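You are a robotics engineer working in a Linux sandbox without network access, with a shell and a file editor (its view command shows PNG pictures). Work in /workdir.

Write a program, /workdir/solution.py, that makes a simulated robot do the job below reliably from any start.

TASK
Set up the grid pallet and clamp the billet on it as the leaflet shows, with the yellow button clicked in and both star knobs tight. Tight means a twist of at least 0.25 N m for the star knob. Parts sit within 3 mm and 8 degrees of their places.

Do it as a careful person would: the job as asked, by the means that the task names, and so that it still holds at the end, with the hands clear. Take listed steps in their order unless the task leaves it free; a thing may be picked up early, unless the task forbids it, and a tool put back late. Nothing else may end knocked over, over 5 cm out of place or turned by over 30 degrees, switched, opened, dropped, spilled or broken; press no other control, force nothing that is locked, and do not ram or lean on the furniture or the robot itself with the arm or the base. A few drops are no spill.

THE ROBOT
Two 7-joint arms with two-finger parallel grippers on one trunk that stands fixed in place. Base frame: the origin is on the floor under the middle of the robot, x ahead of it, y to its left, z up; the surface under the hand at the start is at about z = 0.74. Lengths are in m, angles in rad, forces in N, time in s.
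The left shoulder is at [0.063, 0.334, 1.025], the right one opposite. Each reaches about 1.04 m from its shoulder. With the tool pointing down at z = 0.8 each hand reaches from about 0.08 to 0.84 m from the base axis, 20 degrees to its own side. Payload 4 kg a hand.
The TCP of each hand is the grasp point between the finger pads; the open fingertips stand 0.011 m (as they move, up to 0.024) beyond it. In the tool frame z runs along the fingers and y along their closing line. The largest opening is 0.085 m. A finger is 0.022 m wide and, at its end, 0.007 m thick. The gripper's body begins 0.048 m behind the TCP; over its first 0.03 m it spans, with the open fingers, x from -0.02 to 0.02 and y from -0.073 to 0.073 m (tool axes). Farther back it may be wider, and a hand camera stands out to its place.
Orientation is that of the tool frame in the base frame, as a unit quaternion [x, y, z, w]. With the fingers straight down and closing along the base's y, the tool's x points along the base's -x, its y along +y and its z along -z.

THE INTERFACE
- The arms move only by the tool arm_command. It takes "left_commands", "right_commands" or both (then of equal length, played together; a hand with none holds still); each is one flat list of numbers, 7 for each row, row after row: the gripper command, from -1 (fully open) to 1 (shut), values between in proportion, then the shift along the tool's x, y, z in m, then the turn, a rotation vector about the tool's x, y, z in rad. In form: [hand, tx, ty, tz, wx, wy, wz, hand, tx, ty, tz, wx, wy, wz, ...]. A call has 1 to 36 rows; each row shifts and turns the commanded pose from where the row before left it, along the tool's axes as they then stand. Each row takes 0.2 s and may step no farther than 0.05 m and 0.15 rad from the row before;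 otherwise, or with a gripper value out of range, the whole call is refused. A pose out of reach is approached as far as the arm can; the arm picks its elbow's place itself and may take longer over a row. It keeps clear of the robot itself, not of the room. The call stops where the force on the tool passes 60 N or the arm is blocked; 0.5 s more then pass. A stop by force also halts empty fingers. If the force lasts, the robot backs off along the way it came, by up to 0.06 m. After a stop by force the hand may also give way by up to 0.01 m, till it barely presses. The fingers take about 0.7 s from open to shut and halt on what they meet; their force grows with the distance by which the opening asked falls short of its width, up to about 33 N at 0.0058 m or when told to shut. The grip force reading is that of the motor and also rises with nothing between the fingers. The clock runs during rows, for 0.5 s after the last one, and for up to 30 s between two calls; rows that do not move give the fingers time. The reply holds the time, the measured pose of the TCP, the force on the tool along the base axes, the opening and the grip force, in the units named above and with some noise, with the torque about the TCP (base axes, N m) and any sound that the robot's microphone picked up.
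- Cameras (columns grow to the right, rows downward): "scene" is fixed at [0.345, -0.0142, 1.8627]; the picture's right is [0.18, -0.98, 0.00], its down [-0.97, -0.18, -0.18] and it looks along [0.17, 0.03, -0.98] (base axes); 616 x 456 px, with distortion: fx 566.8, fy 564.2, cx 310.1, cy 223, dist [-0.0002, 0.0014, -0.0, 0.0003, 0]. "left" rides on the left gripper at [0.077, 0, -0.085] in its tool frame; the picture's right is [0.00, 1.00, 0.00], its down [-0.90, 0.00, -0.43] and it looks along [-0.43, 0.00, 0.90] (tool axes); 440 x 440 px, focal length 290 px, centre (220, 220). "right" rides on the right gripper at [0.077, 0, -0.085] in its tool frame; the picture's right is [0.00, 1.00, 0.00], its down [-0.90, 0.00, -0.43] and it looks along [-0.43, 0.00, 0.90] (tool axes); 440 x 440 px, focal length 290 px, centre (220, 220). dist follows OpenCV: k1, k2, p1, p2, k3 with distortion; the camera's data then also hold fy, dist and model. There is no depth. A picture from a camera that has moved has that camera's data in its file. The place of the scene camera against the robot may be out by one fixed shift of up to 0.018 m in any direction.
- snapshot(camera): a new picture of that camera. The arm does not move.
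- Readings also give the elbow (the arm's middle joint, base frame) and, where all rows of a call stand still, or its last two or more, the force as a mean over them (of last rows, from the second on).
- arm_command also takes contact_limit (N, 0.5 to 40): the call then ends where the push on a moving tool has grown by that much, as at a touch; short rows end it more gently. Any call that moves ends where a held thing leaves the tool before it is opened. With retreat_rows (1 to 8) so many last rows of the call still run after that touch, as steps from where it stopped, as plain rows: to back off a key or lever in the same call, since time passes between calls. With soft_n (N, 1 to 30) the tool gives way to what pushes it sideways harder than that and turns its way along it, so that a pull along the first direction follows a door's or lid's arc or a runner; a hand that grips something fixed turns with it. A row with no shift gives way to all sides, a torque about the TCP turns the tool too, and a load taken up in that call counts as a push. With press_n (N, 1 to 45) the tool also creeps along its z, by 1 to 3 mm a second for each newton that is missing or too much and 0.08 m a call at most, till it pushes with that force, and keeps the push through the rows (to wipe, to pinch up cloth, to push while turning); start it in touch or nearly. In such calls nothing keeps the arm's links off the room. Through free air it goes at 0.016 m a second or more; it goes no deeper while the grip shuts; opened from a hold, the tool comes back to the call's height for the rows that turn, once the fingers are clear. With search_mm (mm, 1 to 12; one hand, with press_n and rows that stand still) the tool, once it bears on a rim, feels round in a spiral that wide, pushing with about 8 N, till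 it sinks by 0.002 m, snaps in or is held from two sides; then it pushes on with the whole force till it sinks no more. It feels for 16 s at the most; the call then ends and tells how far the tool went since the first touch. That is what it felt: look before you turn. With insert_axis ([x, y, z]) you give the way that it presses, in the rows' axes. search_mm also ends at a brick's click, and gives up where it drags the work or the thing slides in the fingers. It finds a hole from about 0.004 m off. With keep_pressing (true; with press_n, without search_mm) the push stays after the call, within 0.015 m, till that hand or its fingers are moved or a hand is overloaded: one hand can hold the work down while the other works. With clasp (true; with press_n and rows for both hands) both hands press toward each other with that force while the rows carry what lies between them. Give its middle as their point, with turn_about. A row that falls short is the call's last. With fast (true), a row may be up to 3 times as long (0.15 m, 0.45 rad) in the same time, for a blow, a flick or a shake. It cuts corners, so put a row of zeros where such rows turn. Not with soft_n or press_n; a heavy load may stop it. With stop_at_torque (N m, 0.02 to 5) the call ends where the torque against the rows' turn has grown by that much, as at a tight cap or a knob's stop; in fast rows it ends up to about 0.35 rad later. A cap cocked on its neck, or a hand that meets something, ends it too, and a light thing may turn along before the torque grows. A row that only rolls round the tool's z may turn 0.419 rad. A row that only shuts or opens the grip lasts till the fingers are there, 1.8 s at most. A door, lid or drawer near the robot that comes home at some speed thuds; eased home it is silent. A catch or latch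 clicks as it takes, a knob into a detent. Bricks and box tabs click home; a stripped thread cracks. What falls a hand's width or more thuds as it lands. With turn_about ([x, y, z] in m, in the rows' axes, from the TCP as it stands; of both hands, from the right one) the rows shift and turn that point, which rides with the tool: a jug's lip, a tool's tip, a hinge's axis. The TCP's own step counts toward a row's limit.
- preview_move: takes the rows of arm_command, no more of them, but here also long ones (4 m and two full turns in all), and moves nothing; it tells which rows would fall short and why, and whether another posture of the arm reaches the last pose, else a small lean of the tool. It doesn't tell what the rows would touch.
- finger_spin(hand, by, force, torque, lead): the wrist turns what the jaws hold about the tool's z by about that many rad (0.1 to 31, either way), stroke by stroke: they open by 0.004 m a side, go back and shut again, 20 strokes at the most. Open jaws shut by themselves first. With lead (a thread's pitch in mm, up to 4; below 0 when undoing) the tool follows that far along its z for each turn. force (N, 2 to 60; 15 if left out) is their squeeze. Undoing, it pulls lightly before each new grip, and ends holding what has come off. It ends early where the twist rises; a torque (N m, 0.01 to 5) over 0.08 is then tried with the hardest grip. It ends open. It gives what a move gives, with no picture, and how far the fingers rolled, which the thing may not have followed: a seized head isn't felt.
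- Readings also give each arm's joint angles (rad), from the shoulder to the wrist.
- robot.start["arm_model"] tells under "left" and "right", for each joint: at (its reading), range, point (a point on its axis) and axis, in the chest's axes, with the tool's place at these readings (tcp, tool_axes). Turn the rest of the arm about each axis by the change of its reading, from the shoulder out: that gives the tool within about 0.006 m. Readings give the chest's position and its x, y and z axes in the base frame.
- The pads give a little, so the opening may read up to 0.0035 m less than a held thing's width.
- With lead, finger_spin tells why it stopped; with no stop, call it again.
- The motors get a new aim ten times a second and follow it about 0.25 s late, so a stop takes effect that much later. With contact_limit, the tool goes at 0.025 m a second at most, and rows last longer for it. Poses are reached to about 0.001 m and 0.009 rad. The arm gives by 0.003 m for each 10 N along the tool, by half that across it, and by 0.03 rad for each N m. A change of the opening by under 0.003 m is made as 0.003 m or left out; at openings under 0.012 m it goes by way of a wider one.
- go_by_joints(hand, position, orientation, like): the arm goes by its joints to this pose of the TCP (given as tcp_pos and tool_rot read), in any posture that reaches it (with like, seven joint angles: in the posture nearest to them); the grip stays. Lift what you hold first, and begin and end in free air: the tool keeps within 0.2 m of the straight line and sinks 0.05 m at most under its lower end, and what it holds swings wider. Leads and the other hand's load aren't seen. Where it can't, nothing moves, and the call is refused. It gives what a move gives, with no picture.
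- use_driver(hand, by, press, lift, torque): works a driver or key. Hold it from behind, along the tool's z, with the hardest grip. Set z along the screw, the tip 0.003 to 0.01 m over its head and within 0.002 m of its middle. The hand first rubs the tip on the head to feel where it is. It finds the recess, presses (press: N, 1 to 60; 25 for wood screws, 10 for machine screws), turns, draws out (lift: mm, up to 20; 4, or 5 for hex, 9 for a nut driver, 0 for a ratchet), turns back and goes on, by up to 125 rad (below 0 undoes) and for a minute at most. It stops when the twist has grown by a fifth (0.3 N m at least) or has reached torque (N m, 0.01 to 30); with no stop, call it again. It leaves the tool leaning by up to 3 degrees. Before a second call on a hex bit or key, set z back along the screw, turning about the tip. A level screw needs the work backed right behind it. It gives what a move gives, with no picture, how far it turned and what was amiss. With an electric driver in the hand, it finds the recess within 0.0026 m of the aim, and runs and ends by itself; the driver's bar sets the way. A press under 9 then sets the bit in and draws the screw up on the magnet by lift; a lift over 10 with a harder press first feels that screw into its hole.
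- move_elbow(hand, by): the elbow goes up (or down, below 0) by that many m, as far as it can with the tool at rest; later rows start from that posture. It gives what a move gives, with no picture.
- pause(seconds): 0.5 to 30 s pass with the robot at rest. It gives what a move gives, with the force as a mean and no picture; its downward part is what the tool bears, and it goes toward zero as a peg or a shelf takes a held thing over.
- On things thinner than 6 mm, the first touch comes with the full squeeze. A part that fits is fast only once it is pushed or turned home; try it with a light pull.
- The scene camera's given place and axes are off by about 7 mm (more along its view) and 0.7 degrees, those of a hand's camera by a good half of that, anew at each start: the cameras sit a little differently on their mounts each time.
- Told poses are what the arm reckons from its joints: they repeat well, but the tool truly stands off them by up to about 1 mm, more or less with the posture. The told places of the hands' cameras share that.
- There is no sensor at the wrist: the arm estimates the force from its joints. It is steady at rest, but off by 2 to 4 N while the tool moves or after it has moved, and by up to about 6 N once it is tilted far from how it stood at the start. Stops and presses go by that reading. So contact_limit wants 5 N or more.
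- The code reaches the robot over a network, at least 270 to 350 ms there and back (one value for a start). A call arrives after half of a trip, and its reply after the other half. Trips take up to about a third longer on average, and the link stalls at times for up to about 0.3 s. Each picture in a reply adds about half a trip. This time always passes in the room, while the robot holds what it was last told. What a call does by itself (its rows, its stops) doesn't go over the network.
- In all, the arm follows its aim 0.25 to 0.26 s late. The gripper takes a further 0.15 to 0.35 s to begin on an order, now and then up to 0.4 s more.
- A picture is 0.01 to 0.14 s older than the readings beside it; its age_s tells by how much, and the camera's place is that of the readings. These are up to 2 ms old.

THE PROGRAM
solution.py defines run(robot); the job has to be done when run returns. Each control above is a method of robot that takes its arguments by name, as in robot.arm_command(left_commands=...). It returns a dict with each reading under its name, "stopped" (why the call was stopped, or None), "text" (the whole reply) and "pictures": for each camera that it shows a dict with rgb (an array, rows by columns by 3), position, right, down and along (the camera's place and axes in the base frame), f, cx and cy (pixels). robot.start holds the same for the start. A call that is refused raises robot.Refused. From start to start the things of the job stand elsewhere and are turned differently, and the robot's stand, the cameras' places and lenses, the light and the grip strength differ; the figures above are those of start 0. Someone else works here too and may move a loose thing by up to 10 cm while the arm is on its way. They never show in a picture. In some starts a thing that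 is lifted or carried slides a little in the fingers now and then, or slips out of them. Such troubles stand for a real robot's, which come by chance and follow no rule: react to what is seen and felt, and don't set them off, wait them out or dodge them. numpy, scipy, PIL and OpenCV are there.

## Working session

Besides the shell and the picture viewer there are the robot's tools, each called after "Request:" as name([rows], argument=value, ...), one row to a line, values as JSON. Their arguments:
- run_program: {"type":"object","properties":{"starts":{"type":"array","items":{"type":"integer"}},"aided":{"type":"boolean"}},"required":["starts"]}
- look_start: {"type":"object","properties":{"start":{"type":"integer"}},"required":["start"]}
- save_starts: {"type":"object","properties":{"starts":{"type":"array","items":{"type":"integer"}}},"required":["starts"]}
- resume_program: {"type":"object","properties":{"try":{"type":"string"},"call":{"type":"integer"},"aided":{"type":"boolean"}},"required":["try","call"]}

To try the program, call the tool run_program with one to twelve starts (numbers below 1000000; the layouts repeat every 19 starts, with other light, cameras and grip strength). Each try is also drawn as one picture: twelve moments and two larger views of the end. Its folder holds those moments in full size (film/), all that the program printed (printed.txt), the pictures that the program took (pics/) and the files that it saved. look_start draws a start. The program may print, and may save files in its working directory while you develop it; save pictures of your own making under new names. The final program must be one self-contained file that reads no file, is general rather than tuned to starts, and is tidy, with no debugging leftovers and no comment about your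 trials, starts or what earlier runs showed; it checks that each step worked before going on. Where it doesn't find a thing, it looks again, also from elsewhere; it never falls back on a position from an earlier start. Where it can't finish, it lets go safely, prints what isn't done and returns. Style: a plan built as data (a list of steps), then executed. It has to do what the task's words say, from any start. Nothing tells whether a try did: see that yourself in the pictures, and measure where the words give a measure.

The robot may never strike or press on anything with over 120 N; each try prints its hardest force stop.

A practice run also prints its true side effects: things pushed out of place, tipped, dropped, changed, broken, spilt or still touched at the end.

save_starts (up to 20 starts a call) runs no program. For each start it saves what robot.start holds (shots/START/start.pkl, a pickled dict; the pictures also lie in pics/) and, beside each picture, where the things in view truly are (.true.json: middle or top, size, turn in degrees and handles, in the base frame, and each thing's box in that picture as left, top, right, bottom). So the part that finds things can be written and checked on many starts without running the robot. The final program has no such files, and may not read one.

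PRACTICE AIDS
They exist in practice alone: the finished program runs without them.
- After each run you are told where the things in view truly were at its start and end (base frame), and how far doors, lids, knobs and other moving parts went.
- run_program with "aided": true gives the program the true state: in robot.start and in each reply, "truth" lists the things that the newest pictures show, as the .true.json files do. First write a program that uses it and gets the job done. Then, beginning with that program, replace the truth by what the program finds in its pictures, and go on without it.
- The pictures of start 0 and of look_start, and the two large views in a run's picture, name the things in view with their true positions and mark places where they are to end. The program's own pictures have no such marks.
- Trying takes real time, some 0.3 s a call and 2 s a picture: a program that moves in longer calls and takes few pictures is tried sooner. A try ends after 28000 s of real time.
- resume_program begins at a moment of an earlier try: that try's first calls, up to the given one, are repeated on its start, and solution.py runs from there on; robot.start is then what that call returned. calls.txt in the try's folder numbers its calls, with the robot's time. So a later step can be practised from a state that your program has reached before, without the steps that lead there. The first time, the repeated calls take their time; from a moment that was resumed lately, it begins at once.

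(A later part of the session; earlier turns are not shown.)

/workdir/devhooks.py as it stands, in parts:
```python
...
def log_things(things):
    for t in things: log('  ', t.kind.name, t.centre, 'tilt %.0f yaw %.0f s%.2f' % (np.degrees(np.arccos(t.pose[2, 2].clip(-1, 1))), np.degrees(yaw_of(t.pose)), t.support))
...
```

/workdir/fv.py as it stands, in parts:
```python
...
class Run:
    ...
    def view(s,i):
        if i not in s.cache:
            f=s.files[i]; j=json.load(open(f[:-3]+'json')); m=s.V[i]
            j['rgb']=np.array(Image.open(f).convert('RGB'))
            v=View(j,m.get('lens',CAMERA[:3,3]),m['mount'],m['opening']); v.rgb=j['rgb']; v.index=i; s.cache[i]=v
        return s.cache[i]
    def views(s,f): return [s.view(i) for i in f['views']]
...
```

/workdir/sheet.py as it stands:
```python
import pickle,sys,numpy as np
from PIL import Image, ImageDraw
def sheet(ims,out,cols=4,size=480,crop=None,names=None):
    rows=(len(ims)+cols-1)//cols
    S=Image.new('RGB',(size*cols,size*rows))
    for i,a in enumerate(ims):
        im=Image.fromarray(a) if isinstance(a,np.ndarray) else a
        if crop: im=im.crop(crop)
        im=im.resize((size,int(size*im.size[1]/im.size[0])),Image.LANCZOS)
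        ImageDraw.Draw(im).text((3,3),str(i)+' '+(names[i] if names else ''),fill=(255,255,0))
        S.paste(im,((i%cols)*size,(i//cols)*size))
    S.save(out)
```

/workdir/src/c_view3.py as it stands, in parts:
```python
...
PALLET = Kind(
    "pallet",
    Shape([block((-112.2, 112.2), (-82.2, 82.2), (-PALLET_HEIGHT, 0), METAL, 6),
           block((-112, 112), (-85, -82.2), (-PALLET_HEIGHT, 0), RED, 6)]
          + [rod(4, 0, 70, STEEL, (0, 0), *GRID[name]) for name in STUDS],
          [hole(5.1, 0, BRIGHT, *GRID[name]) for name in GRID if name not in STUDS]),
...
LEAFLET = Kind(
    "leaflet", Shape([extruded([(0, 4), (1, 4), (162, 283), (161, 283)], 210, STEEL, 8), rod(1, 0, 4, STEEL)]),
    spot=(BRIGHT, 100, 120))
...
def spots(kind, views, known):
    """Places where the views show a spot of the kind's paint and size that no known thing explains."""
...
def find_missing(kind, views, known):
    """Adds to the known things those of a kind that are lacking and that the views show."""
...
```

```bash
cd /workdir; cat src/e_arm.py src/d_reach.py
```

```text
# ---------------------------------------------------------------- the arms

MAX_ROWS = 36
CLEARANCE = 0.016
THREAD_PITCH = 1.25         # mm
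PARK = {"left": frame(tool_rotation(0.4, 0.1), (0.42, 0.56, 1.04)),
        "right": frame(tool_rotation(-0.4, 0.1), (0.42, -0.56, 1.04))}


class Mishap(Exception):
    """Something didn't go as planned; the job can go on after a fresh look."""

    def __init__(self, what, tool=None):
        super().__init__(what)
        self.tool = tool        # the pose of the tool that is to blame, if any


def aimed(point, yaw, tilt, distance):
    """The tool's pose that has the point in the middle of its camera's picture."""
    tool = frame(tool_rotation(yaw, tilt), point)
    return shifted(tool, -tool[:3, :3] @ apply(CAMERA, Z * distance))


def paths_between(start, end, shoulder):
    """Ways from one pose to another: the yaw goes round either way, and the hand may straighten or draw in."""
    a, b = (np.r_[pose[:3, 3], tool_angles(pose[:3, :3])] for pose in (start, end))
    turn, inward = wrap(b[3] - a[3]), unit(shoulder[:2] - (a + b)[:2] / 2)
    for yaw, straighten, draw_in in product((turn, turn - 2 * np.pi * np.sign(turn)), (0, 1), (0, 0.1, 0.2)):
        b[3] = a[3] + yaw
        count = int(max(norm(b[:3] - a[:3]) / 0.02, norm(b[3:] - a[3:]) / 0.07)
                    + 6 * straighten + 60 * draw_in) // 2 * 2 + 2
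        share = np.linspace(0, 1, count + 1)[:, None]
        points = a + (b - a) * share
        bulge = np.sin(np.pi * share)
        points[:, 4:] *= 1 - straighten * bulge
        points[:, :2] += draw_in * bulge * inward
        yield np.array([frame(tool_rotation(*point[3:]), point[:3]) for point in points])


class Arm:
    """One arm, with its camera and what it holds."""

    def __init__(self, robot, hand):
        self.robot, self.hand, self.reply = robot, hand, robot.start
        self.aim = self.pose                    # the commanded pose; friction keeps the tool a little off it
        self.opening = FULL_OPENING
        # Where the camera is said to be in the tool frame, and how far it is found to be off.
        self.lens = apply(inv(self.pose), np.array(robot.start["pictures"][hand]["position"]))
        self.mount = np.zeros(6)
        self.snapped = False                    # whether a snap was heard while it moved
        self.load, self.held = None, None       # the thing in the fingers, and its pose in the tool frame

    def reading(self, name):
        return np.array(self.reply[f"{self.hand}_{name}"])

    @property
    def pose(self):
        return frame(Rotation.from_quat(self.reading("tool_rot")).as_matrix(), self.reading("tcp_pos"))

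    @property
    def width(self):
        return float(self.reading("width"))

    @property
    def joints(self):
        return self.reading("joint angles") * JOINT_SIGNS[self.hand]

    @property
    def points(self):
        """Points all over the hand and its load, in the tool frame."""
        points = hand_points(round(self.width / MM), round((self.width if self.load else self.opening) / MM))[::3]
        return np.r_[points, apply(self.held, self.load.shape.edges[:, POINT])] if self.load else points

    def check_load(self):
        if self.load:
            self.load.pose = self.pose @ self.held
            if self.width < 4 * MM or "left the tool" in (self.reply["stopped"] or ""):
                raise Mishap(f"the {self.load.kind.name} slipped out of the fingers")

    def call(self, control, **arguments):
        try:
            self.reply = getattr(self.robot, control)(**arguments)
        except self.robot.Refused as refusal:
            raise Mishap(f"{control} was refused: {refusal}") from refusal
        self.snapped |= "heard: snap" in self.reply["text"]

    def send(self, track, **options):
        """Plays the rows that lead through a track of poses; tells why the call was stopped, if it was."""
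        track = [self.aim, *track]
        moves = [inv(a) @ b for a, b in zip(track, track[1:])]
        rows = [[1 - 2 * self.opening / FULL_OPENING, *move[:3, 3], *rotvec(move[:3, :3])] for move in moves]
        self.call("arm_command", **{f"{self.hand}_commands": np.round(rows, 7).ravel().tolist()}, **options)
        log_move(self, track[-1], len(rows), options)  #DEV
        pose, stopped = self.pose, self.reply["stopped"]
        if "on the row's line" in self.reply["text"]:
            self.aim = min((between(a, b, share) for a, b in zip(track, track[1:]) for share in np.linspace(0, 1, 21)),
                           key=lambda aim: norm((aim - pose)[:3, 3]))
        elif stopped or "press_n" in options or not is_near(pose, track[-1], 0.004, 0.04):
            self.aim = pose
        else:
            self.aim = shifted(track[-1], 0.6 * (track[-1] is not track[0]) * (pose - track[-1])[:3, 3])
        self.check_load()
        return stopped

    def follow(self, poses, step=0.049, **options):
        """Moves through the poses in straight lines; tells why it stopped short, if it did."""
        track = []
        for a, b in zip([self.aim, *poses], poses):
            move = inv(a) @ b
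            count = int(max(norm(move[:3, 3]) / step, norm(rotvec(move[:3, :3])) / 0.145)) + 1
            track += [between(a, b, (row + 1) / count) for row in range(count)]
        while track:
            gap = inv(self.aim) @ track[0]
            if not is_near(gap, np.eye(4), 0.0499, 0.149):
                track.insert(0, between(self.aim, track[0], 0.5))
                continue
            rows, track = track[:MAX_ROWS], track[MAX_ROWS:]
            if stopped := self.send(rows, **options):
                return stopped
        return None

    def feel(self, poses, step=0.005, force=7):
        """Moves gently; tells whether it touched something on the way."""
        return bool(self.follow(poses, step, contact_limit=force))

    def feel_to(self, height, step=0.005, force=7):
        """Moves gently up or down to a height; tells whether it touched something on the way."""
        return self.feel([at_height(self.aim, height)], step, force)

    def home_in(self, goal, tolerance=0.5 * MM):
        """Takes up what friction leaves between the tool and a goal that it has gone to."""
        for _ in range(5):
            if norm((self.pose - goal)[:2, 3]) > tolerance:
                self.follow([goal])

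    def feel_round(self):
        """Pushes straight down and feels for a hole nearby."""
        self.send([self.aim] * 3, press_n=8, search_mm=3, insert_axis=(-self.aim[2, :3]).tolist())

    def spin(self, torque):
        """Screws down what is between the fingers; gives how far they rolled, and the twist that held them."""
        self.call("finger_spin", hand=self.hand, by=31, force=20, torque=torque, lead=THREAD_PITCH)
        self.aim, self.opening = self.pose, self.width
        log_move(self, self.aim, 0, {"spin": self.reply["fingers rolled"]})  #DEV
        rolled, stopped = float(self.reply["fingers rolled"]), self.reply["stopped"]
        if not stopped:
            return rolled, 0.0
        if "torque asked for" in stopped:
            return rolled, torque
        if reached := re.search(r"([\d.]+) N m", stopped):
            return rolled, float(reached[1])
        raise Mishap(f"the turning stopped: {stopped}")

    def set_opening(self, opening):
        self.opening = opening
        self.send([self.aim])

    def look(self):
        view = View(self.robot.snapshot(camera=self.hand)["pictures"][self.hand], self.lens, self.mount, self.width)
        log_view(self, view)  #DEV
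        return view

    def straighten(self):
        """Brings the elbow back on top, from where it drifts as the arm moves."""
        if abs(self.joints[2]) > 0.45:
            self.call("move_elbow", hand=self.hand, by=0.3)
            log("elbow", self.joints)  #DEV

    def backed_out(self, pose, relief):
        """The pose itself or, if the leaflet hangs over it, one so far back along the fingers that it doesn't."""
        points = self.points
        for margin in (3 * MM, *[25 * MM] * 20):
            if not relief.overhangs(apply(pose, points), margin):
                break
            pose = pose @ flat(0, 0, -0.01)
        return pose

    def clear_above(self, pose, relief):
        """The lowest pose over this one in which hand and load are clear of everything."""
        pose = self.backed_out(pose, relief)
        return raised(pose, max(0, CLEARANCE - relief.gaps(pose[None], self.points)[0, -1]))

    def way_down(self, pose, relief):
        """The poses that lead down to one that the hand is clear above."""
        entry = self.backed_out(pose, relief)
        return [at_height(entry, self.aim[2, 3]), entry] + [pose] * (entry is not pose)

    def way_up(self, relief):
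        """The poses that lead up till the hand is clear."""
        outside = self.backed_out(self.aim, relief)
        return [outside] * (outside is not self.aim) + [self.clear_above(outside, relief)]

    def rise(self, relief, force=12):
        """Goes up gently till it is clear; tells whether something held it back."""
        way = self.way_up(relief)
        return self.feel(way, force=force) and self.pose[2, 3] < way[-1][2, 3] - 3 * MM

    def travel(self, goal, relief):
        """Goes to a clear pose, as low as the relief allows and within the arm's reach."""
        self.straighten()
        best, least, points = None, np.inf, self.points
        for path in paths_between(self.aim, goal, SHOULDER[self.hand]):
            if len(path) / 20 >= least:
                continue
            needed = path[:, 2, 3] + CLEARANCE - relief.gaps(path, points)[:, -1]
            apart = abs(np.subtract.outer(*[np.arange(len(path))] * 2))
            lifts = ((needed - 0.008 * (apart - 1).clip(0)).max(1) - path[:, 2, 3]).clip(0)
            path[:, 2, 3] += lifts
            angles = np.unwrap(posture(self.hand, path), axis=0)
            angles[:, 6] += 2 * np.pi * np.round((self.joints[6] - angles[0, 6]) / (2 * np.pi))
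            strains = np.minimum(strain(angles), 20)
            cost = len(path) / 20 + 4 * lifts.mean() + strains.mean() + strains[len(path) // 4:].max() / 2
            if cost < least:
                best, least = (path, lifts), cost
        path, lifts = best
        log("travel", len(path), least, lifts.max())  #DEV
        poses = [path[0]] * 2 * int(lifts[0] > 0.003) + list(path[2::2]) + [path[-1]] * int(lifts[-1] > MM) + [goal] * 2
        stopped = self.follow(poses)
        if not stopped and is_near(self.aim, goal, 0.04, 0.2) and not is_near(self.aim, goal, 0.004, 0.04):
            self.straighten()
            stopped = self.follow([goal], 0.01)
        if stopped or not is_near(self.pose, goal, 0.004, 0.04):
            raise Mishap(f"the {self.hand} hand didn't get there: {stopped or 'it fell short'}", goal)


# ---------------------------------------------------------------- reach and clearance

SHOULDER = {"left": np.array([0.06, 0.33, 1.025]), "right": np.array([0.06, -0.33, 1.025])}
JOINT_SIGNS = {"left": np.ones(7), "right": np.array([1, 1, -1, 1, -1, 1, -1])}
UPPER_ARM, FOREARM, WRIST_TO_TCP = 0.4208, 0.3143, 0.3095
# For each joint: the lowest angle in use, the easy range, and the highest angle in use.
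JOINT_RANGES = np.array([[-1.5, -1.1, 1.0, 1.32], [-1.0, -0.5, 1.6, 2.0], [-1.0, -0.5, 0.5, 1.0],
                         [0.28, 0.75, 2.15, 2.45], [-1.9, -1.1, 1.1, 1.9], [0.25, 0.55, 1.65, 1.95],
                         [-2.8, -2.0, 2.0, 2.8]]).T


def posture(hand, tools):
    """The joint angles for poses of the tool, with the elbow on top; the first counts toward the other arm."""
    wrist = tools[..., :3, 3] - WRIST_TO_TCP * tools[..., :3, 2] - SHOULDER[hand]
    span = norm(wrist, axis=-1)
    swing = np.arctan2(wrist[..., 1], wrist[..., 0])
    bend = np.arccos(((span ** 2 - UPPER_ARM ** 2 - FOREARM ** 2) / (2 * UPPER_ARM * FOREARM)).clip(-1, 1))
    slope = np.arccos(wrist[..., 2] / span) + np.arctan2(UPPER_ARM * np.sin(bend), FOREARM + UPPER_ARM * np.cos(bend))
    side = np.stack([-np.sin(swing), np.cos(swing), 0 * swing], -1)
    along = np.stack([np.sin(slope) * np.cos(swing), np.sin(slope) * np.sin(swing), np.cos(slope)], -1)
    relative = np.stack([np.cross(side, along), side, along], -2) @ tools[..., :3, :3]
    return np.stack([-np.sign(SHOULDER[hand][1]) * swing, slope - bend, 0 * swing, bend,
                     np.arctan2(relative[..., 1, 2], relative[..., 0, 2]),
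                     np.arccos(relative[..., 2, 2].clip(-1, 1)),
                     np.arctan2(-relative[..., 2, 1], relative[..., 2, 0])], -1)


def strain(angles):
    """0 for an easy posture, rising toward the ends of the joints' ranges and infinite beyond."""
    lowest, low, high, highest = JOINT_RANGES
    excess = np.maximum((low - angles) / (low - lowest), (angles - high) / (highest - high)).clip(0)
    return np.where(excess.max(-1) > 1, np.inf, (excess ** 2).sum(-1))


@cache
def hand_points(*openings):
    """Points all over the hand at these openings (mm), in the tool frame."""
    points = []
    for opening in openings:
        for index, corners in enumerate(gripper(opening * MM)):
            sides = corners[[4, 2, 1]] - corners[0]
            counts = np.ceil(norm(sides, axis=1) / MM / (7 if index < PIECES_IN_VIEW else 11)).astype(int)
            grid = np.indices(counts + 1).reshape(3, -1).T / counts
            points.append(corners[0] + grid[((grid == 0) | (grid == 1)).any(1)] @ sides)
    return np.unique(np.concatenate(points), axis=0)


def pinch_points(width):
    """The points of the hand while it closes on a thing of that width."""
    return hand_points(round(width / MM), round(opening_for(width) / MM))


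class Relief:
    """The height of all that stands on the table in cells of 1 mm, each thing widened by each of the margins."""
    CORNER, CELLS = np.array([0.1, -0.8]), np.array([1000, 1500])
    MARGINS = (2, 4, 7, 14)

    def __init__(self, things, floor=TABLE_Z):
        self.things, self.floor = things, floor
        self.leaflet = next((thing for thing in things if thing.kind is LEAFLET), None)
        height = np.full(self.CELLS, floor, np.float32)
        for thing in things:
            for solid in thing.shape.solids:
                corners = apply(thing.pose, solid.corners)
                outline = cv2.convexHull(self.cells(corners)[:, ::-1].astype(np.int32))
                mask = cv2.fillConvexPoly(np.zeros(self.CELLS, np.uint8), outline, 1)
                if thing.kind is LEAFLET:
                    cv2.polylines(mask, [outline], True, 1, 8)
                    corners = corners + 0.03 * Z
                cells = np.nonzero(mask)
                roofs = np.array([plane for plane in hull_planes(corners) if plane[2] > 0.2])
                places = self.CORNER + np.transpose(cells) * MM
                top = (-(places @ roofs[:, :2].T + roofs[:, 3]) / roofs[:, 2]).min(1)
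                height[cells] = np.maximum(height[cells], top.clip(None, corners[:, 2].max()))
        self.heights = np.stack([cv2.dilate(height, cv2.getStructuringElement(cv2.MORPH_ELLIPSE, (2 * margin + 1,) * 2))
                                 for margin in self.MARGINS])

    def cells(self, points):
        return ((points[..., :2] - self.CORNER) / MM + 0.5).astype(int).clip(0, self.CELLS - 1)

    def gaps(self, poses, points):
        """For each pose and margin, the least height of the points over the relief."""
        gaps, heights = np.zeros((len(poses), len(self.MARGINS))), self.heights.reshape(len(self.MARGINS), -1)
        poses, points = np.float32(poses), np.float32(np.r_[points.T, np.ones((1, len(points)))])
        batch = 1 + 30000 // points.shape[1]
        for first in range(0, len(poses), batch):
            x, y, z = np.moveaxis(poses[first:first + batch, :3] @ points, 1, 0)
            row, column = (((along - np.float32(corner)) / MM + 0.5).clip(0, count - 1).astype(int)
                           for along, corner, count in zip((x, y), self.CORNER, self.CELLS))
            gaps[first:first + batch] = (z - heights.take(row * self.CELLS[1] + column, axis=1)).min(-1).T
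        return gaps

    def overhangs(self, points, margin):
        """Whether the leaflet hangs over any of the points."""
        return bool(self.leaflet) and Thing(NOOK, self.leaflet.pose).holds(points, margin)

    def crowding(self, tools, width):
        """What it costs to have the hand there, round a thing of that width; infinite where there is no room."""
        if self.overhangs(tools[:, :3, 3], 0.02):
            return self.crowding_under_leaflet(tools, width)
        gaps = self.gaps(tools, pinch_points(width)[::13])
        hopeful = gaps[:, 0] >= 1.5 * MM
        gaps[hopeful] = self.gaps(tools[hopeful], pinch_points(width))
        tight = ((3 * MM - gaps[:, :3]) / (1.5 * MM)).clip(0, 1)
        blind = self.gaps(tools, np.linspace(0.25, 0.9, 16)[:, None] * CAMERA[:3, 3])[:, 1] < 0
        return np.where(gaps[:, 0] < 1.5 * MM, np.inf, tight @ [0.3, 0.8, 0.3] + 0.6 * blind)

    def crowding_under_leaflet(self, tools, width):
        """The same for a hand that has to come in along its fingers, under the leaflet's edge."""
        foot = Thing(FOOT, at_height(self.leaflet.pose, self.floor))
        beneath = Relief([foot if thing is self.leaflet else thing for thing in self.things], self.floor)
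        costs = beneath.crowding(tools, width)
        way_in = np.concatenate([pinch_points(width) - Z * back for back in np.arange(0, 0.12, 0.02)])
        sides = [Thing(side, self.leaflet.pose) for side in (SLOPE, NOOK)]
        for index in np.flatnonzero(np.isfinite(costs)):
            points = apply(tools[index], way_in)
            costs[index] += next((cost for margin, cost in ((2, np.inf), (6, 4), (12, 1))
                                  if all(side.holds(points, margin * MM) for side in sides)), 0)
        return costs
```

```bash
cd /workdir; cat fv.py off.py devhooks.py; ls runs/025_start79; ls runs/025_start79/pics | head
```

```text
"""fv.py run fit fit ... -> v/a.png"""
from off import *
import json
from PIL import Image, ImageDraw
from sheet import sheet
class Run:
    def __init__(s,name):
        s.dir=glob.glob('/workdir/runs/*%s*'%name if '_' not in name else '/workdir/runs/'+name)[0]
        s.V,s.F=pickle.load(open(s.dir+'/fits.pkl','rb')); s.cache={}
        s.files=[f for f in sorted(glob.glob(s.dir+'/pics/*.png'),key=lambda f:int(os.path.basename(f).split('_')[0])) if not os.path.basename(f).startswith('000')][-len(s.V):]
    def view(s,i):
        if i not in s.cache:
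            f=s.files[i]; j=json.load(open(f[:-3]+'json')); m=s.V[i]
            j['rgb']=np.array(Image.open(f).convert('RGB'))
            v=View(j,m.get('lens',CAMERA[:3,3]),m['mount'],m['opening']); v.rgb=j['rgb']; v.index=i; s.cache[i]=v
        return s.cache[i]
    def views(s,f): return [s.view(i) for i in f['views']]
def overlay(v,shape,poses,others=(),size=300,label='',half=None):
    pose=poses[-1]
    c=v.pixels(apply(inv(v.camera),apply(pose,shape.centre))); half=half or int(shape.radius*1.4*v.focal/np.linalg.norm(v.camera[:3,3]-pose[:3,3]))+8
    if half>200: half=220; c=np.array([220,220])
    o=np.round(c-half).astype(int); k=size/(2*half)
    im=Image.fromarray((255*(v.rgb/255.)**0.8).astype(np.uint8)).crop((*o,*(o+2*half))).resize((size,size),Image.BICUBIC); d=ImageDraw.Draw(im)
    for pose,col in zip(poses[::-1],[(255,0,255),(0,255,255)]):
        C=Contour(v,shape,pose,others)
        for p,n in zip((C.pixels-o+.5)*k-.5,C.normals):
            t=np.array([n[1],-n[0]])*(2 if col[0] else 0.4); d.line([*(p-t),*(p+t)],fill=col)
    d.text((3,15),label,fill=(255,255,255)); return im
def recal(R):
    """finger-based mounts for an old run"""
    st=pickle.load(open('shots/%s/start.pkl'%R.dir.split('start')[-1],'rb'))
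    for h in HANDS:
        m=np.zeros(6); idx=[i for i,v in enumerate(R.V) if v['hand']==h]
        off=apply(inv(frame(Rotation.from_quat(st[h+'_tool_rot']).as_matrix(),st[h+'_tcp_pos'])),np.array(st['pictures'][h]['position']))
        for i in idx:
            R.V[i]['mount']=m; R.cache.pop(i,None)
            R.V[i]['lens']=off
        fit_mount([R.view(i) for i in idx[:6]])
if __name__=='__main__':
    ims=[]; SZ=int(os.environ.get('SZ',300))
    for a in sys.argv[1:]:
        if '_' in a: R=Run(a); continue
        f=R.F[int(a)]
        ims+=[overlay(v,K[f['kind']].shape,[f['prior'],f['pose']],size=SZ,label='#%s %s'%(a,f['label'])) for v in R.views(f)]
    sheet(ims,'v/a.png',min(len(ims),1500//SZ),SZ)
import sys,glob
for f in sorted(glob.glob(__import__('os').environ.get('SRC','/workdir/src')+'/*.py')): exec(compile(open(f).read(),f,'exec'))
DEV_RUN=False; LAST=99; ONLY=[]; FORCE=[]; RESUME=None
exec(open('/workdir/devhooks.py').read())
K={k.name:k for k in KINDS}

# ---- development hooks
import pickle, time, os, sys
np.set_printoptions(precision=3, suppress=True, linewidth=220)
LOGF = open('log.txt', 'w') if DEV_RUN else sys.stdout
VIEWS, FITS = [], []
def fmt(a):
    if isinstance(a, (float, np.floating)): return '%.3f' % a
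    return str(a)
def log(*a):
    if a[0] in ('travel','elbow'): a = ('   c',) + a
    LOGF.write(' '.join(map(fmt, a)) + '\n'); LOGF.flush()
NCALL = [0]
def log_move(arm, goal, n, options):
    e = arm.pose
    o = {k: v for k, v in options.items() if k != 'insert_axis'}
    txt = arm.reply['text'].split('\n')
    extra = [l for l in txt if not l.startswith(('left_', 'right_', 'time_s', 'chest', 'left joints', 'right joints', 'left joint', 'right joint'))]
    log('   c%d t%.0f' % (NCALL[0], arm.reply['time_s']), arm.hand[0], 'n%d' % n, o or '', 'err', np.round((e - goal)[:3, 3] * 1000, 1), np.round(rotvec(e[:3, :3] @ goal[:3, :3].T) * 1000).astype(int), 'F', arm.reading('force').round(0), 'w%.1f' % (arm.reading('width') * 1000), 'q', arm.joints.round(1), ' | '.join(extra).replace('the force on the tool changed by as much as was asked','touch').split('; the commanded pose')[0].replace('stopped in row','row')[:400])
def log_view(arm, view):
    view.index = len(VIEWS); VIEWS.append(dict(hand=arm.hand, opening=float(arm.reading('width')), mount=arm.mount, lens=view.lens, call=NCALL[0]))
def log_things(things):
    for t in things: log('  ', t.kind.name, t.centre, 'tilt %.0f yaw %.0f s%.2f' % (np.degrees(np.arccos(t.pose[2, 2].clip(-1, 1))), np.degrees(yaw_of(t.pose)), t.support))
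def log_fit(label, kind, prior, match, views, axes=np.eye(4)):
    c = kind.shape.centre
    d = (apply(match.pose, c) - apply(prior, c)) @ axes[:3, :3]
    r = rotvec(match.pose[:3, :3] @ prior[:3, :3].T) @ axes[:3, :3]
    log(' fit#%d' % len(FITS), label, kind.name, 's%.2f' % match.support, 'd', (d * 1000).round(1), 'r', np.degrees(r).round(1))
    FITS.append(dict(label=label, kind=kind.name, prior=prior, pose=match.pose, views=[v.index for v in views], things=pack(JOB[0].things)))
    pickle.dump((VIEWS, FITS), open('fits.pkl', 'wb'))
def log_hop(step, thing, hop):
    log('HOP c%d' % NCALL[0], step.kind.name, step.place, hop.hand, 'last' if hop.last else 'stop', 'cost %.1f' % hop.cost, 'from', thing.centre, np.degrees(tool_angles((hop.source @ hop.grip)[:3, :3])).round(), 'to', hop.target[:3, 3], np.degrees(tool_angles((hop.target @ hop.grip)[:3, :3])).round(), 'w%.0f' % (hop.width * 1000))
def pack(things): return [(t.kind.name, t.pose, t.support, tuple(ALL.index(s) for s in t.steps if s)) for t in things]
def unpack(things): return [Thing({k.name: k for k in KINDS}[n], p, s, tuple(ALL[i] for i in st)) for n, p, s, st in things]
ALL = list(PLAN)
PLAN[:] = [ALL[i] for i in ONLY] if ONLY else ALL[:LAST]
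JOB = []
class Counting:
    def __init__(s, robot): s._r = robot
    def __getattr__(s, name):
        a = getattr(s._r, name)
        if not callable(a) or name == 'Refused': return a
        def f(*args, **kw):
            NCALL[0] += 1
            return a(*args, **kw)
        return f
def dev_robot(robot):
    r = Counting(robot)
    if RESUME:
        r.start = robot.pause(seconds=0.5); r.start['pictures'] = {h: dict(position=(0, 0, 0)) for h in HANDS}
    return r
def dev_begin(job):
    JOB.append(job)
    JOB.append(time.time())
    if RESUME:
        st = pickle.loads(RESUME); job.things = unpack(st['things']); NCALL[0] = st['call'] + 1
        for h, arm in job.arms.items(): arm.mount[:] = st['mounts'][h]; arm.opening = st['grips'][h]
        job.lost = [({k.name: k for k in KINDS}[n], p) for n, p in st['lost']]
        for h, arm in job.arms.items(): arm.aim = st['aims'][h]; arm.lens = st['lens'][h]
        job.arm = job.arms[st['hand']]; job.shunned = st['shunned']
        return True
def dev_step(job, step, attempt):
    index = ALL.index(step)
    if attempt == 1:
        log('STEP', index, step, 'call', NCALL[0], 'real %.0f' % (time.time() - JOB[1])); MISHAPS[0] = 0
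    pickle.dump(dict(things=pack(job.things), call=NCALL[0], hand=job.arm.hand, shunned=job.shunned, mounts={h: a.mount for h, a in job.arms.items()}, grips={h: a.opening for h, a in job.arms.items()}, lens={h: a.lens for h, a in job.arms.items()}, aims={h: a.aim for h, a in job.arms.items()}, lost=[(k.name, p) for k, p in job.lost]), open('state%02d%s.pkl' % (index, 'abcdefghijklmnopqrstuvwxyz'[attempt - 1] if attempt > 1 else ''), 'wb'))
    return MISHAPS[0] >= MAXM or time.time() - JOB[1] > MAXT
MISHAPS = [0]
def log_mishap(m):
    log('MISHAP', m); MISHAPS[0] += 1
def dev_end(job):
    log('END real %.0f' % (time.time() - JOB[1]))
    pickle.dump(dict(things=pack(job.things), mounts={h: a.mount for h, a in job.arms.items()}), open('state99.pkl', 'wb'))
    pickle.dump((VIEWS, FITS), open('fits.pkl', 'wb'))

_plan = Job.plan
def plan_forced(job, step):
    if ALL.index(step) in FORCE:
        FORCE.remove(ALL.index(step)); log('FORCED'); return None
    T = time.time(); r = _plan(job, step)
    if not r: log('NO WAY', '%.0fs' % (time.time() - T))
    return r
Job.plan = plan_forced
calls.txt
film
film.png
fits.pkl
log.txt
pics
printed.txt
solution.py
state99.pkl
000_left.json
000_left.png
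000_right.json
000_right.png
000_scene.json
000_scene.png
004_right.json
004_right.png
006_right.json
006_right.png
```

```bash
cd /workdir; cut -c1-230 runs/025_start79/log.txt | sed -n '30,110p'
```

```text
   c travel 11 0.550 0.000
   c29 t55 l n7  err [-0.5  0.4 -0.3] [-3 -1 -5] F [-1.  0.  0.] w85.2 q [-0.5  0.5 -0.5  1.3  0.2  0.9  0. ] 
   c elbow [-0.353  0.459 -0.257  1.351  0.059  0.929  0.124]
   c travel 17 0.850 0.000
   c32 t86 l n10  err [ 0.7  0.2 -0.1] [-2  2 -5] F [ 1. -1. -2.] w85.2 q [-0.6  0.2 -0.1  1.6 -0.   1.2  0.2] 
   c elbow [-0.199  0.234 -0.489  1.635  0.143  1.204 -0.316]
   c travel 35 1.750 0.000
   c34 t92 r n19  err [ 0.2  0.2 -0.5] [ 0  1 -3] F [-0. -1.  0.] w85.2 q [ 0.3  0.6  0.2  1.4  0.1  1.1 -1.5] 
   c travel 23 1.169 0.000
   c36 t96 r n13  err [ 0.4 -0.8 -0.3] [-2  2  1] F [ 1. -2. -0.] w85.2 q [ 0.8  0.3 -0.3  2.   0.2  0.5 -0.2] 
   c travel 23 1.152 0.000
   c38 t100 r n13  err [-0.3 -0.  -0.1] [-2 -2  0] F [ 1. -0.  0.] w85.2 q [ 1.1  0.6 -0.8  1.5  0.3  1.1  1.2] 
fingers left [ 0.331 -3.143  1.383  0.761  0.918  0.674]
calibrated left [ 0.319 -3.372  1.472 -1.546  0.925  0.459] [498.418 -63.096 764.391]
fingers right [ 1.281  0.076  0.446 -0.669 -0.493 -8.866]
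calibrated right [ 1.62  -0.041  0.619 -0.614 -3.935 -9.286] [499.678 -66.032 764.652]
   pallet [ 0.5   -0.065  0.787] tilt 0 yaw 151 s0.62
   big rack [ 0.521 -0.351  0.75 ] tilt 0 yaw 90 s0.90
   big rack [0.519 0.192 0.75 ] tilt 0 yaw 90 s0.86
   small rack [ 0.371 -0.414  0.75 ] tilt 0 yaw 115 s0.89
   billet [ 0.291 -0.036  0.752] tilt 0 yaw 117 s0.75
   side jaw [ 0.362 -0.528  0.753] tilt 78 yaw -164 s0.74
   star knob [ 0.312 -0.199  0.751] tilt 0 yaw 23 s0.84
   star knob [ 0.288 -0.271  0.749] tilt 0 yaw 15 s0.73
   stop pin [ 0.627 -0.404  0.76 ] tilt 0 yaw 1 s0.84
   stop pin [ 0.511 -0.234  0.76 ] tilt 0 yaw 3 s0.82
   stop pin [ 0.356 -0.293  0.76 ] tilt 0 yaw 0 s0.70
   button [ 0.374 -0.229  0.749] tilt 90 yaw -144 s0.67
   rest pad [0.25  0.307 0.751] tilt 0 yaw 1 s0.72
   rest pad [0.345 0.325 0.751] tilt 0 yaw 0 s0.72
   rest pad [0.335 0.372 0.751] tilt 0 yaw -1 s0.69
   strap clamp [0.594 0.34  0.746] tilt 0 yaw -115 s0.84
   strap clamp [0.753 0.214 0.746] tilt 0 yaw 175 s0.61
   heel post [0.38  0.138 0.763] tilt 0 yaw 0 s0.79
   heel post [0.356 0.223 0.763] tilt 0 yaw 1 s0.77
   washer [0.376 0.383 0.744] tilt 0 yaw 0 s0.79
   washer [0.604 0.173 0.743] tilt 0 yaw 0 s0.78
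   c elbow [ 0.953  0.583 -0.503  1.461  0.079  1.121  1.351]
   c travel 37 2.299 0.000
   c41 t137 r n20  err [ 0.1 -0.3 -0.4] [ 0  2 -5] F [1. 1. 1.] w85.2 q [ 1.2 -0.4 -1.6  1.  -0.4  1.9 -0.4] 
   c elbow [ 1.264 -0.244 -1.984  0.956 -0.131  1.909 -0.586]
   c travel 15 1.040 0.000
   c44 t143 r n9  err [ 0.1  0.8 -0.1] [ 1 -2 -3] F [1. 0. 3.] w85.2 q [ 0.8  0.6 -3.1  1.6  0.6  1.8 -0.9] 
   c elbow [ 0.845  0.618 -3.051  1.627  0.604  1.794 -0.883]
   c travel 11 0.625 0.000
   c47 t147 r n7  err [-0.8 -0.6  0.9] [-3 -7 -1] F [0. 0. 2.] w85.2 q [ 0.4  0.6 -2.4  1.3  0.5  1.9 -0.1] 
closer leaflet [ 0.214 -0.626  0.84 ] lacking 1 [15, 16, 17]
   c elbow [ 1.473  0.183 -2.569  1.267 -0.126  1.696  0.583]
   c travel 39 2.093 0.000
   c50 t156 r n21  err [ 0.4  0.6 -0. ] [-1 -1  0] F [ 0. -0.  0.] w85.2 q [ 2.6 -0.8 -2.1  0.5 -0.2  1.4 -0.7] 
   c elbow [ 2.693 -0.721 -2.484  0.532  0.161  1.435 -0.838]
   c travel 11 0.577 0.000
   c53 t162 r n7  err [ 0.1 -0.4  0.6] [2 5 0] F [-0. -1.  2.] w85.2 q [ 3.  -0.3 -2.7  1.2 -0.2  0.9  0.1] 
   c elbow [ 2.969 -0.307 -2.662  1.171 -0.201  0.901  0.087]
   c travel 11 0.705 0.000
   c56 t166 r n7  err [ -4.4 -45.8   0.7] [  0   2 246] F [ 1. -0.  2.] w85.2 q [ 3.1 -0.7 -1.7  1.  -1.5  1.5  1. ] right hand out of reach, approached as far as the arm can: row 4 (row 4: joint 1 at its end (1 is at the shoulder
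closer leaflet [ 0.884 -0.162  0.84 ] lacking 1 [18, 19]
   c elbow [ 3.063 -0.705 -1.723  0.956 -1.463  1.539  1.007]
   c travel 29 1.450 0.000
   c58 t172 r n16  err [-0.6  1.5 -2.4] [ 1 -2 -1] F [-0. -0.  0.] w85.2 q [ 1.7 -1.  -1.2  1.7 -1.   1.7  0.8] 
   c travel 35 1.790 0.000
   c59 t177 l n19  err [-1.9 -6.3  6.5] [-11 -11 -10] F [-7.  1.  9.] w84.8 q [ 0.5  1.2  0.1  0.6  0.3  1.1 -1.1] 
   c60 t178 l n1  err [-1.4 -6.7  6.1] [-12 -15 -14] F [-10.  -4.  13.] w84.3 q [ 0.5  1.2  0.1  0.7  0.3  1.1 -1.1] 
   c travel 15 0.753 0.000
   c61 t181 l n9  err [  1.6  12.5 -10.9] [19 20 22] F [ 0.  0. -0.] w85.2 q [ 0.2  1.  -0.3  1.   0.4  0.8 -0.2] 
   c62 t182 l n2  err [ 0.3  0.2 -0.1] [ 7  7 -3] F [ 1. -0.  1.] w85.2 q [ 0.2  1.  -0.3  1.   0.4  0.7 -0.2] 
   c travel 15 0.794 0.000
   c64 t186 l n9  err [ 0.  -0.4 -0.7] [3 2 1] F [-0.  1.  1.] w85.2 q [-0.   1.3 -0.7  0.6  0.4  1.2  0.9] 
closer rest pad [0.8   0.078 0.755] lacking 1 [20, 21]
   c elbow [ 0.101  1.199 -0.239  0.606 -0.129  1.143  1.079]
   c travel 33 1.652 0.000
   c67 t194 l n18  err [ 0.7 -0.9  2.7] [ 0  0 -1] F [1. 0. 0.] w85.2 q [-0.3  0.2  0.4  1.6 -0.1  1.2  0.3] 
   c elbow [ 1.848 -0.293 -2.279  1.656 -0.229  1.196  0.012]
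   c travel 33 1.650 0.000
   c69 t203 r n18  err [-37.8 -24.7  30.6] [-47  18 -75] F [-6.  4.  6.] w83.1 q [ 2.9 -1.1 -2.3  1.  -0.8  0.8 -0. ] stops so far: 1, the hardest at 60 N | row 17 (right hand): the force on the tool passed its limit at 60 N (the 
   c elbow [ 3.002 -1.012 -2.566  0.972 -0.421  0.73  -0.211]
   c travel 7 0.350 0.000
   c71 t208 r n5  err [-25.1 -30.1  30.6] [-59  13 -11] F [-2.  3.  4.] w84.0 q [ 3.  -1.  -2.4  1.  -0.9  0.8  0.4] stops so far: 2, the hardest at 64 N | row 4 (right hand): the force on the tool passed its limit at 64 N (the re
   c elbow [ 3.047 -1.038 -2.409  1.005 -0.937  0.78   0.445]
   c travel 7 0.350 0.000
   c73 t211 r n5  err [-20.7 -28.9  32.5] [-55   6  84] F [-41. -13.  31.] w86.0 q [ 3.  -1.3 -1.7  0.9 -1.8  1.3  0.9] right hand out of reach, approached as far as the arm can: row 3 (row 3: joint 1 at its end (1 is at the shoul
```

```bash
cd /workdir; export OMP_NUM_THREADS=1 OPENBLAS_NUM_THREADS=1; cat sheet.py; cat > sv.py <<'E'
from fv import *
R=Run(sys.argv[1]); a,b=int(sys.argv[2]),int(sys.argv[3])
ims=[Image.fromarray(R.view(i).rgb) for i in range(a,b)]
sheet(ims,'v/a.png',int(os.environ.get('N',4)),int(os.environ.get('SZ',380)))
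E
python3 sv.py 025_start79 0 12
```

```text
import pickle,sys,numpy as np
from PIL import Image, ImageDraw
def sheet(ims,out,cols=4,size=480,crop=None,names=None):
    rows=(len(ims)+cols-1)//cols
    S=Image.new('RGB',(size*cols,size*rows))
    for i,a in enumerate(ims):
        im=Image.fromarray(a) if isinstance(a,np.ndarray) else a
        if crop: im=im.crop(crop)
        im=im.resize((size,int(size*im.size[1]/im.size[0])),Image.LANCZOS)
        ImageDraw.Draw(im).text((3,3),str(i)+' '+(names[i] if names else ''),fill=(255,255,0))
        S.paste(im,((i%cols)*size,(i//cols)*size))
    S.save(out)
```

View /workdir/v/a.png

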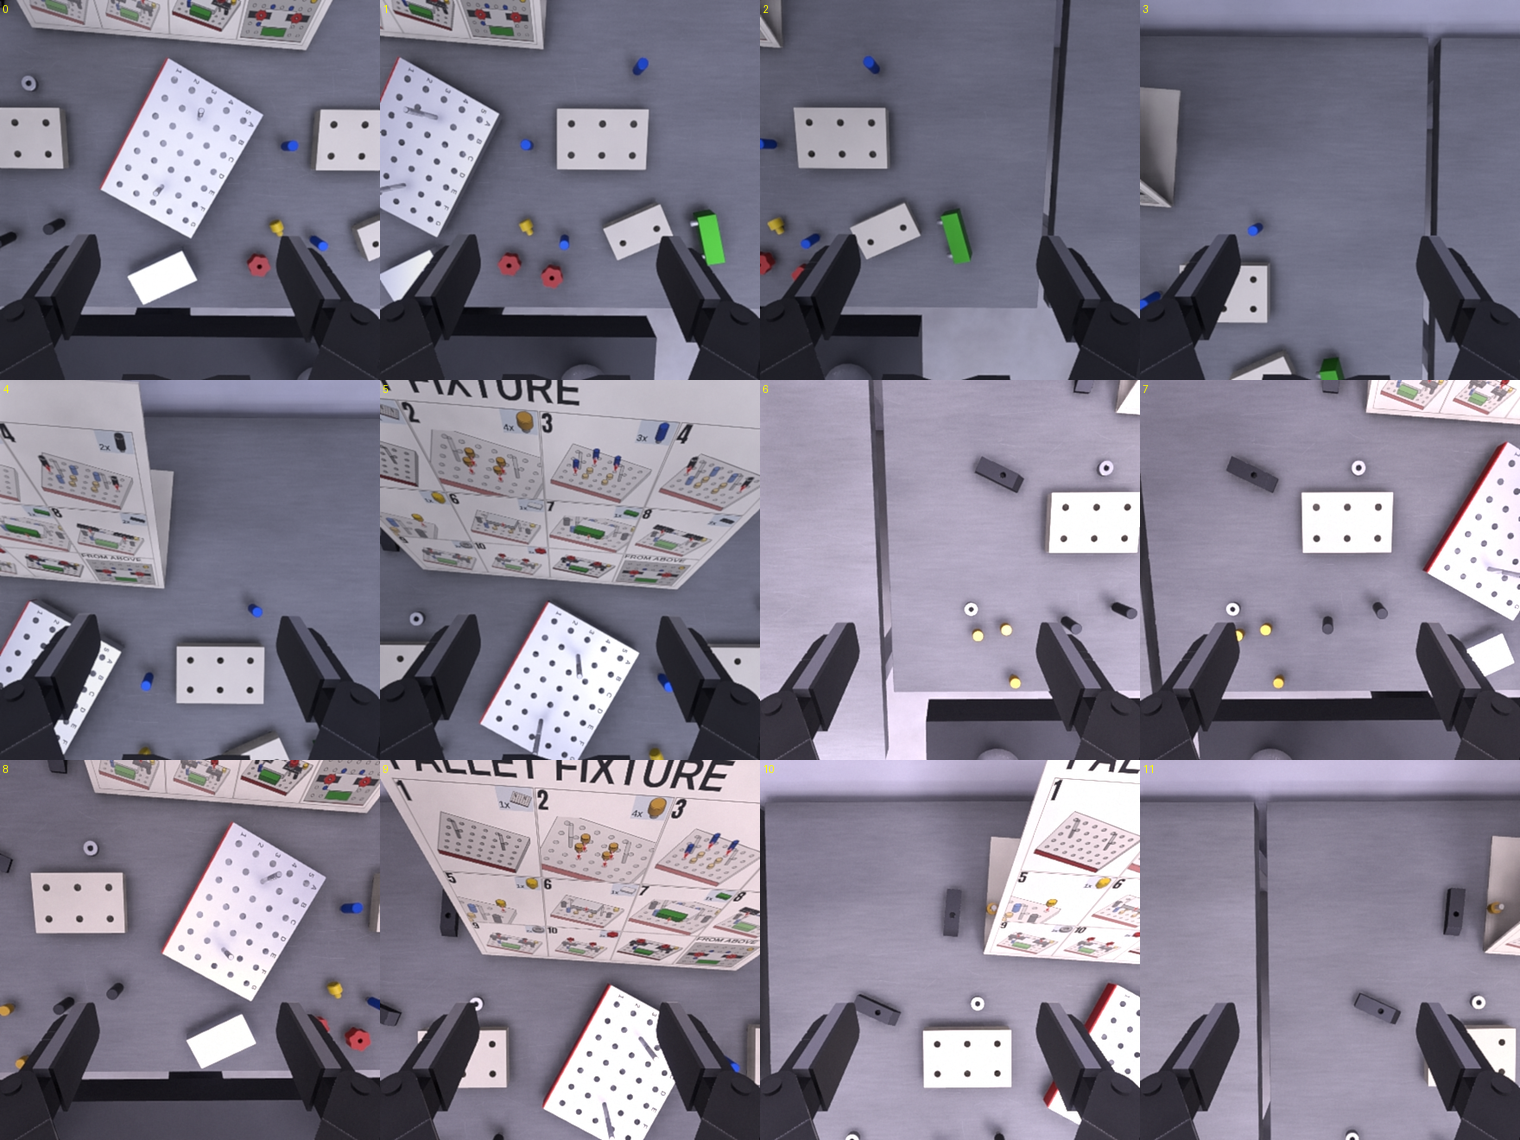

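```bash
cd /workdir; export OMP_NUM_THREADS=1 OPENBLAS_NUM_THREADS=1; cat > lf2.py <<'E'
from fv import *
import off,time
off.DEBUG=1
for name in sys.argv[1:]:
    R=Run(name); views=[R.view(i) for i in range(15)]
    known=[]; off.DEBUG=0; find_missing(PALLET,views[:12],known); off.DEBUG=1
    print(name, spots(LEAFLET,views[:12],known)[:6])
    T=time.time(); find_missing(LEAFLET,views[:12],known); print(time.time()-T)
    log_things(known)
E
python3 lf2.py 025_start79 025_start98 025_start60; ls runs | tr '\n' ' '; ls shots | tr '\n' ' '
```

```text
025_start79 [[ 0.208 -0.626  0.84 ]
 [ 0.18   0.618  0.84 ]
 [ 0.884 -0.162  0.84 ]
 [ 0.998 -0.72   0.84 ]
 [ 0.512 -0.362  0.84 ]
 [ 0.41  -0.402  0.84 ]]
leaflet [ 0.884 -0.162  0.84 ] 0.74 12 [ 0.789 -0.075  0.882] 1.0 0.41 -54
leaflet [ 0.512 -0.362  0.84 ] 0.74 12 [ 0.376 -0.299  0.883] 1.0 0.19 -236
leaflet [ 0.41  -0.402  0.84 ] 0.74 12 [ 0.308 -0.293  0.883] 1.0 0.5 36
leaflet [ 0.368 -0.41   0.84 ] 0.74 12 [ 0.308 -0.272  0.883] 1.0 0.43 -16
leaflet [ 0.368 -0.41   0.84 ] 0.743 12 [ 0.31  -0.273  0.886] 1.0 0.42 -20
leaflet [0.512 0.2   0.84 ] 0.74 12 [0.376 0.153 0.884] 1.0 0.13 -318
14.190819501876831
   pallet [ 0.5   -0.063  0.785] tilt 0 yaw 151 s0.69
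   leaflet [ 0.307 -0.293  0.881] tilt 1 yaw 0 s0.50
025_start98 [[ 0.18  -0.636  0.84 ]
 [ 0.998 -0.624  0.84 ]
 [ 0.886 -0.158  0.84 ]
 [ 0.522 -0.354  0.84 ]
 [ 0.512  0.198  0.84 ]
 [ 0.998  0.52   0.84 ]]
leaflet [ 0.886 -0.158  0.84 ] 0.74 12 [ 0.783 -0.069  0.883] 1.0 0.43 -39
leaflet [ 0.522 -0.354  0.84 ] 0.74 12 [ 0.386 -0.289  0.883] 1.0 0.18 -237
leaflet [0.512 0.198 0.84 ] 0.74 12 [0.521 0.085 0.883] 1.0 0.19 -370
7.268613576889038
   pallet [ 0.5   -0.065  0.789] tilt 0 yaw 151 s0.70
025_start60 [[ 0.18  -0.632  0.84 ]
 [ 0.88  -0.158  0.84 ]
 [ 0.52  -0.352  0.84 ]
 [ 0.998 -0.72   0.84 ]
 [ 0.514  0.2    0.84 ]
 [ 0.88   0.01   0.84 ]]
leaflet [ 0.88  -0.158  0.84 ] 0.74 12 [ 0.777 -0.069  0.883] 1.0 0.42 -47
leaflet [ 0.52  -0.352  0.84 ] 0.74 12 [ 0.439 -0.271  0.882] 1.0 0.25 -240
leaflet [0.514 0.2   0.84 ] 0.74 12 [0.378 0.152 0.884] 1.0 0.15 -299
leaflet [0.88 0.01 0.84] 0.74 12 [ 0.753 -0.054  0.885] 1.0 0.94 828
7.488112211227417
   pallet [ 0.5   -0.064  0.787] tilt 0 yaw 151 s0.87
   leaflet [ 0.752 -0.054  0.883] tilt 0 yaw -4 s0.94
002_start16 003_start0 004_start0 005_start0 006_start0 007_start1 007_start2 007_start3 007_start4 008_start10 008_start11 008_start12 008_start13 008_start14 008_start15 008_start16 008_start5 008_start6 008_start7 008_start8 008_start9 009_start0 009_start17 009_start18 011_start1 011_start2 011_start3 011_start4 012_start0 013_start0 013_start1 013_start2 013_start4 014_start0 014_start2 014_start4 014_start6 015_start2 016_start2 017_start2 018_start2 018_start7 018_start8 019_start7 019_start8 020_start1 020_start3 020_start4 020_start5 021_start11 021_start15 021_start3 021_start6 022_start10 022_start15 022_start4 022_start9 023_start0 023_start12 023_start13 023_start14 023_start16 023_start17 023_start18 023_start2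 024_start24 024_start25 024_start26 024_start27 024_start30 024_start34 024_start39 024_start41 025_start28 025_start29 025_start32 025_start42 025_start43 025_start60 025_start79 025_start98 0 1 10 11 12 13 14 15 16 17 18 19 2 22 3 4 5 6 7 8 9 
```

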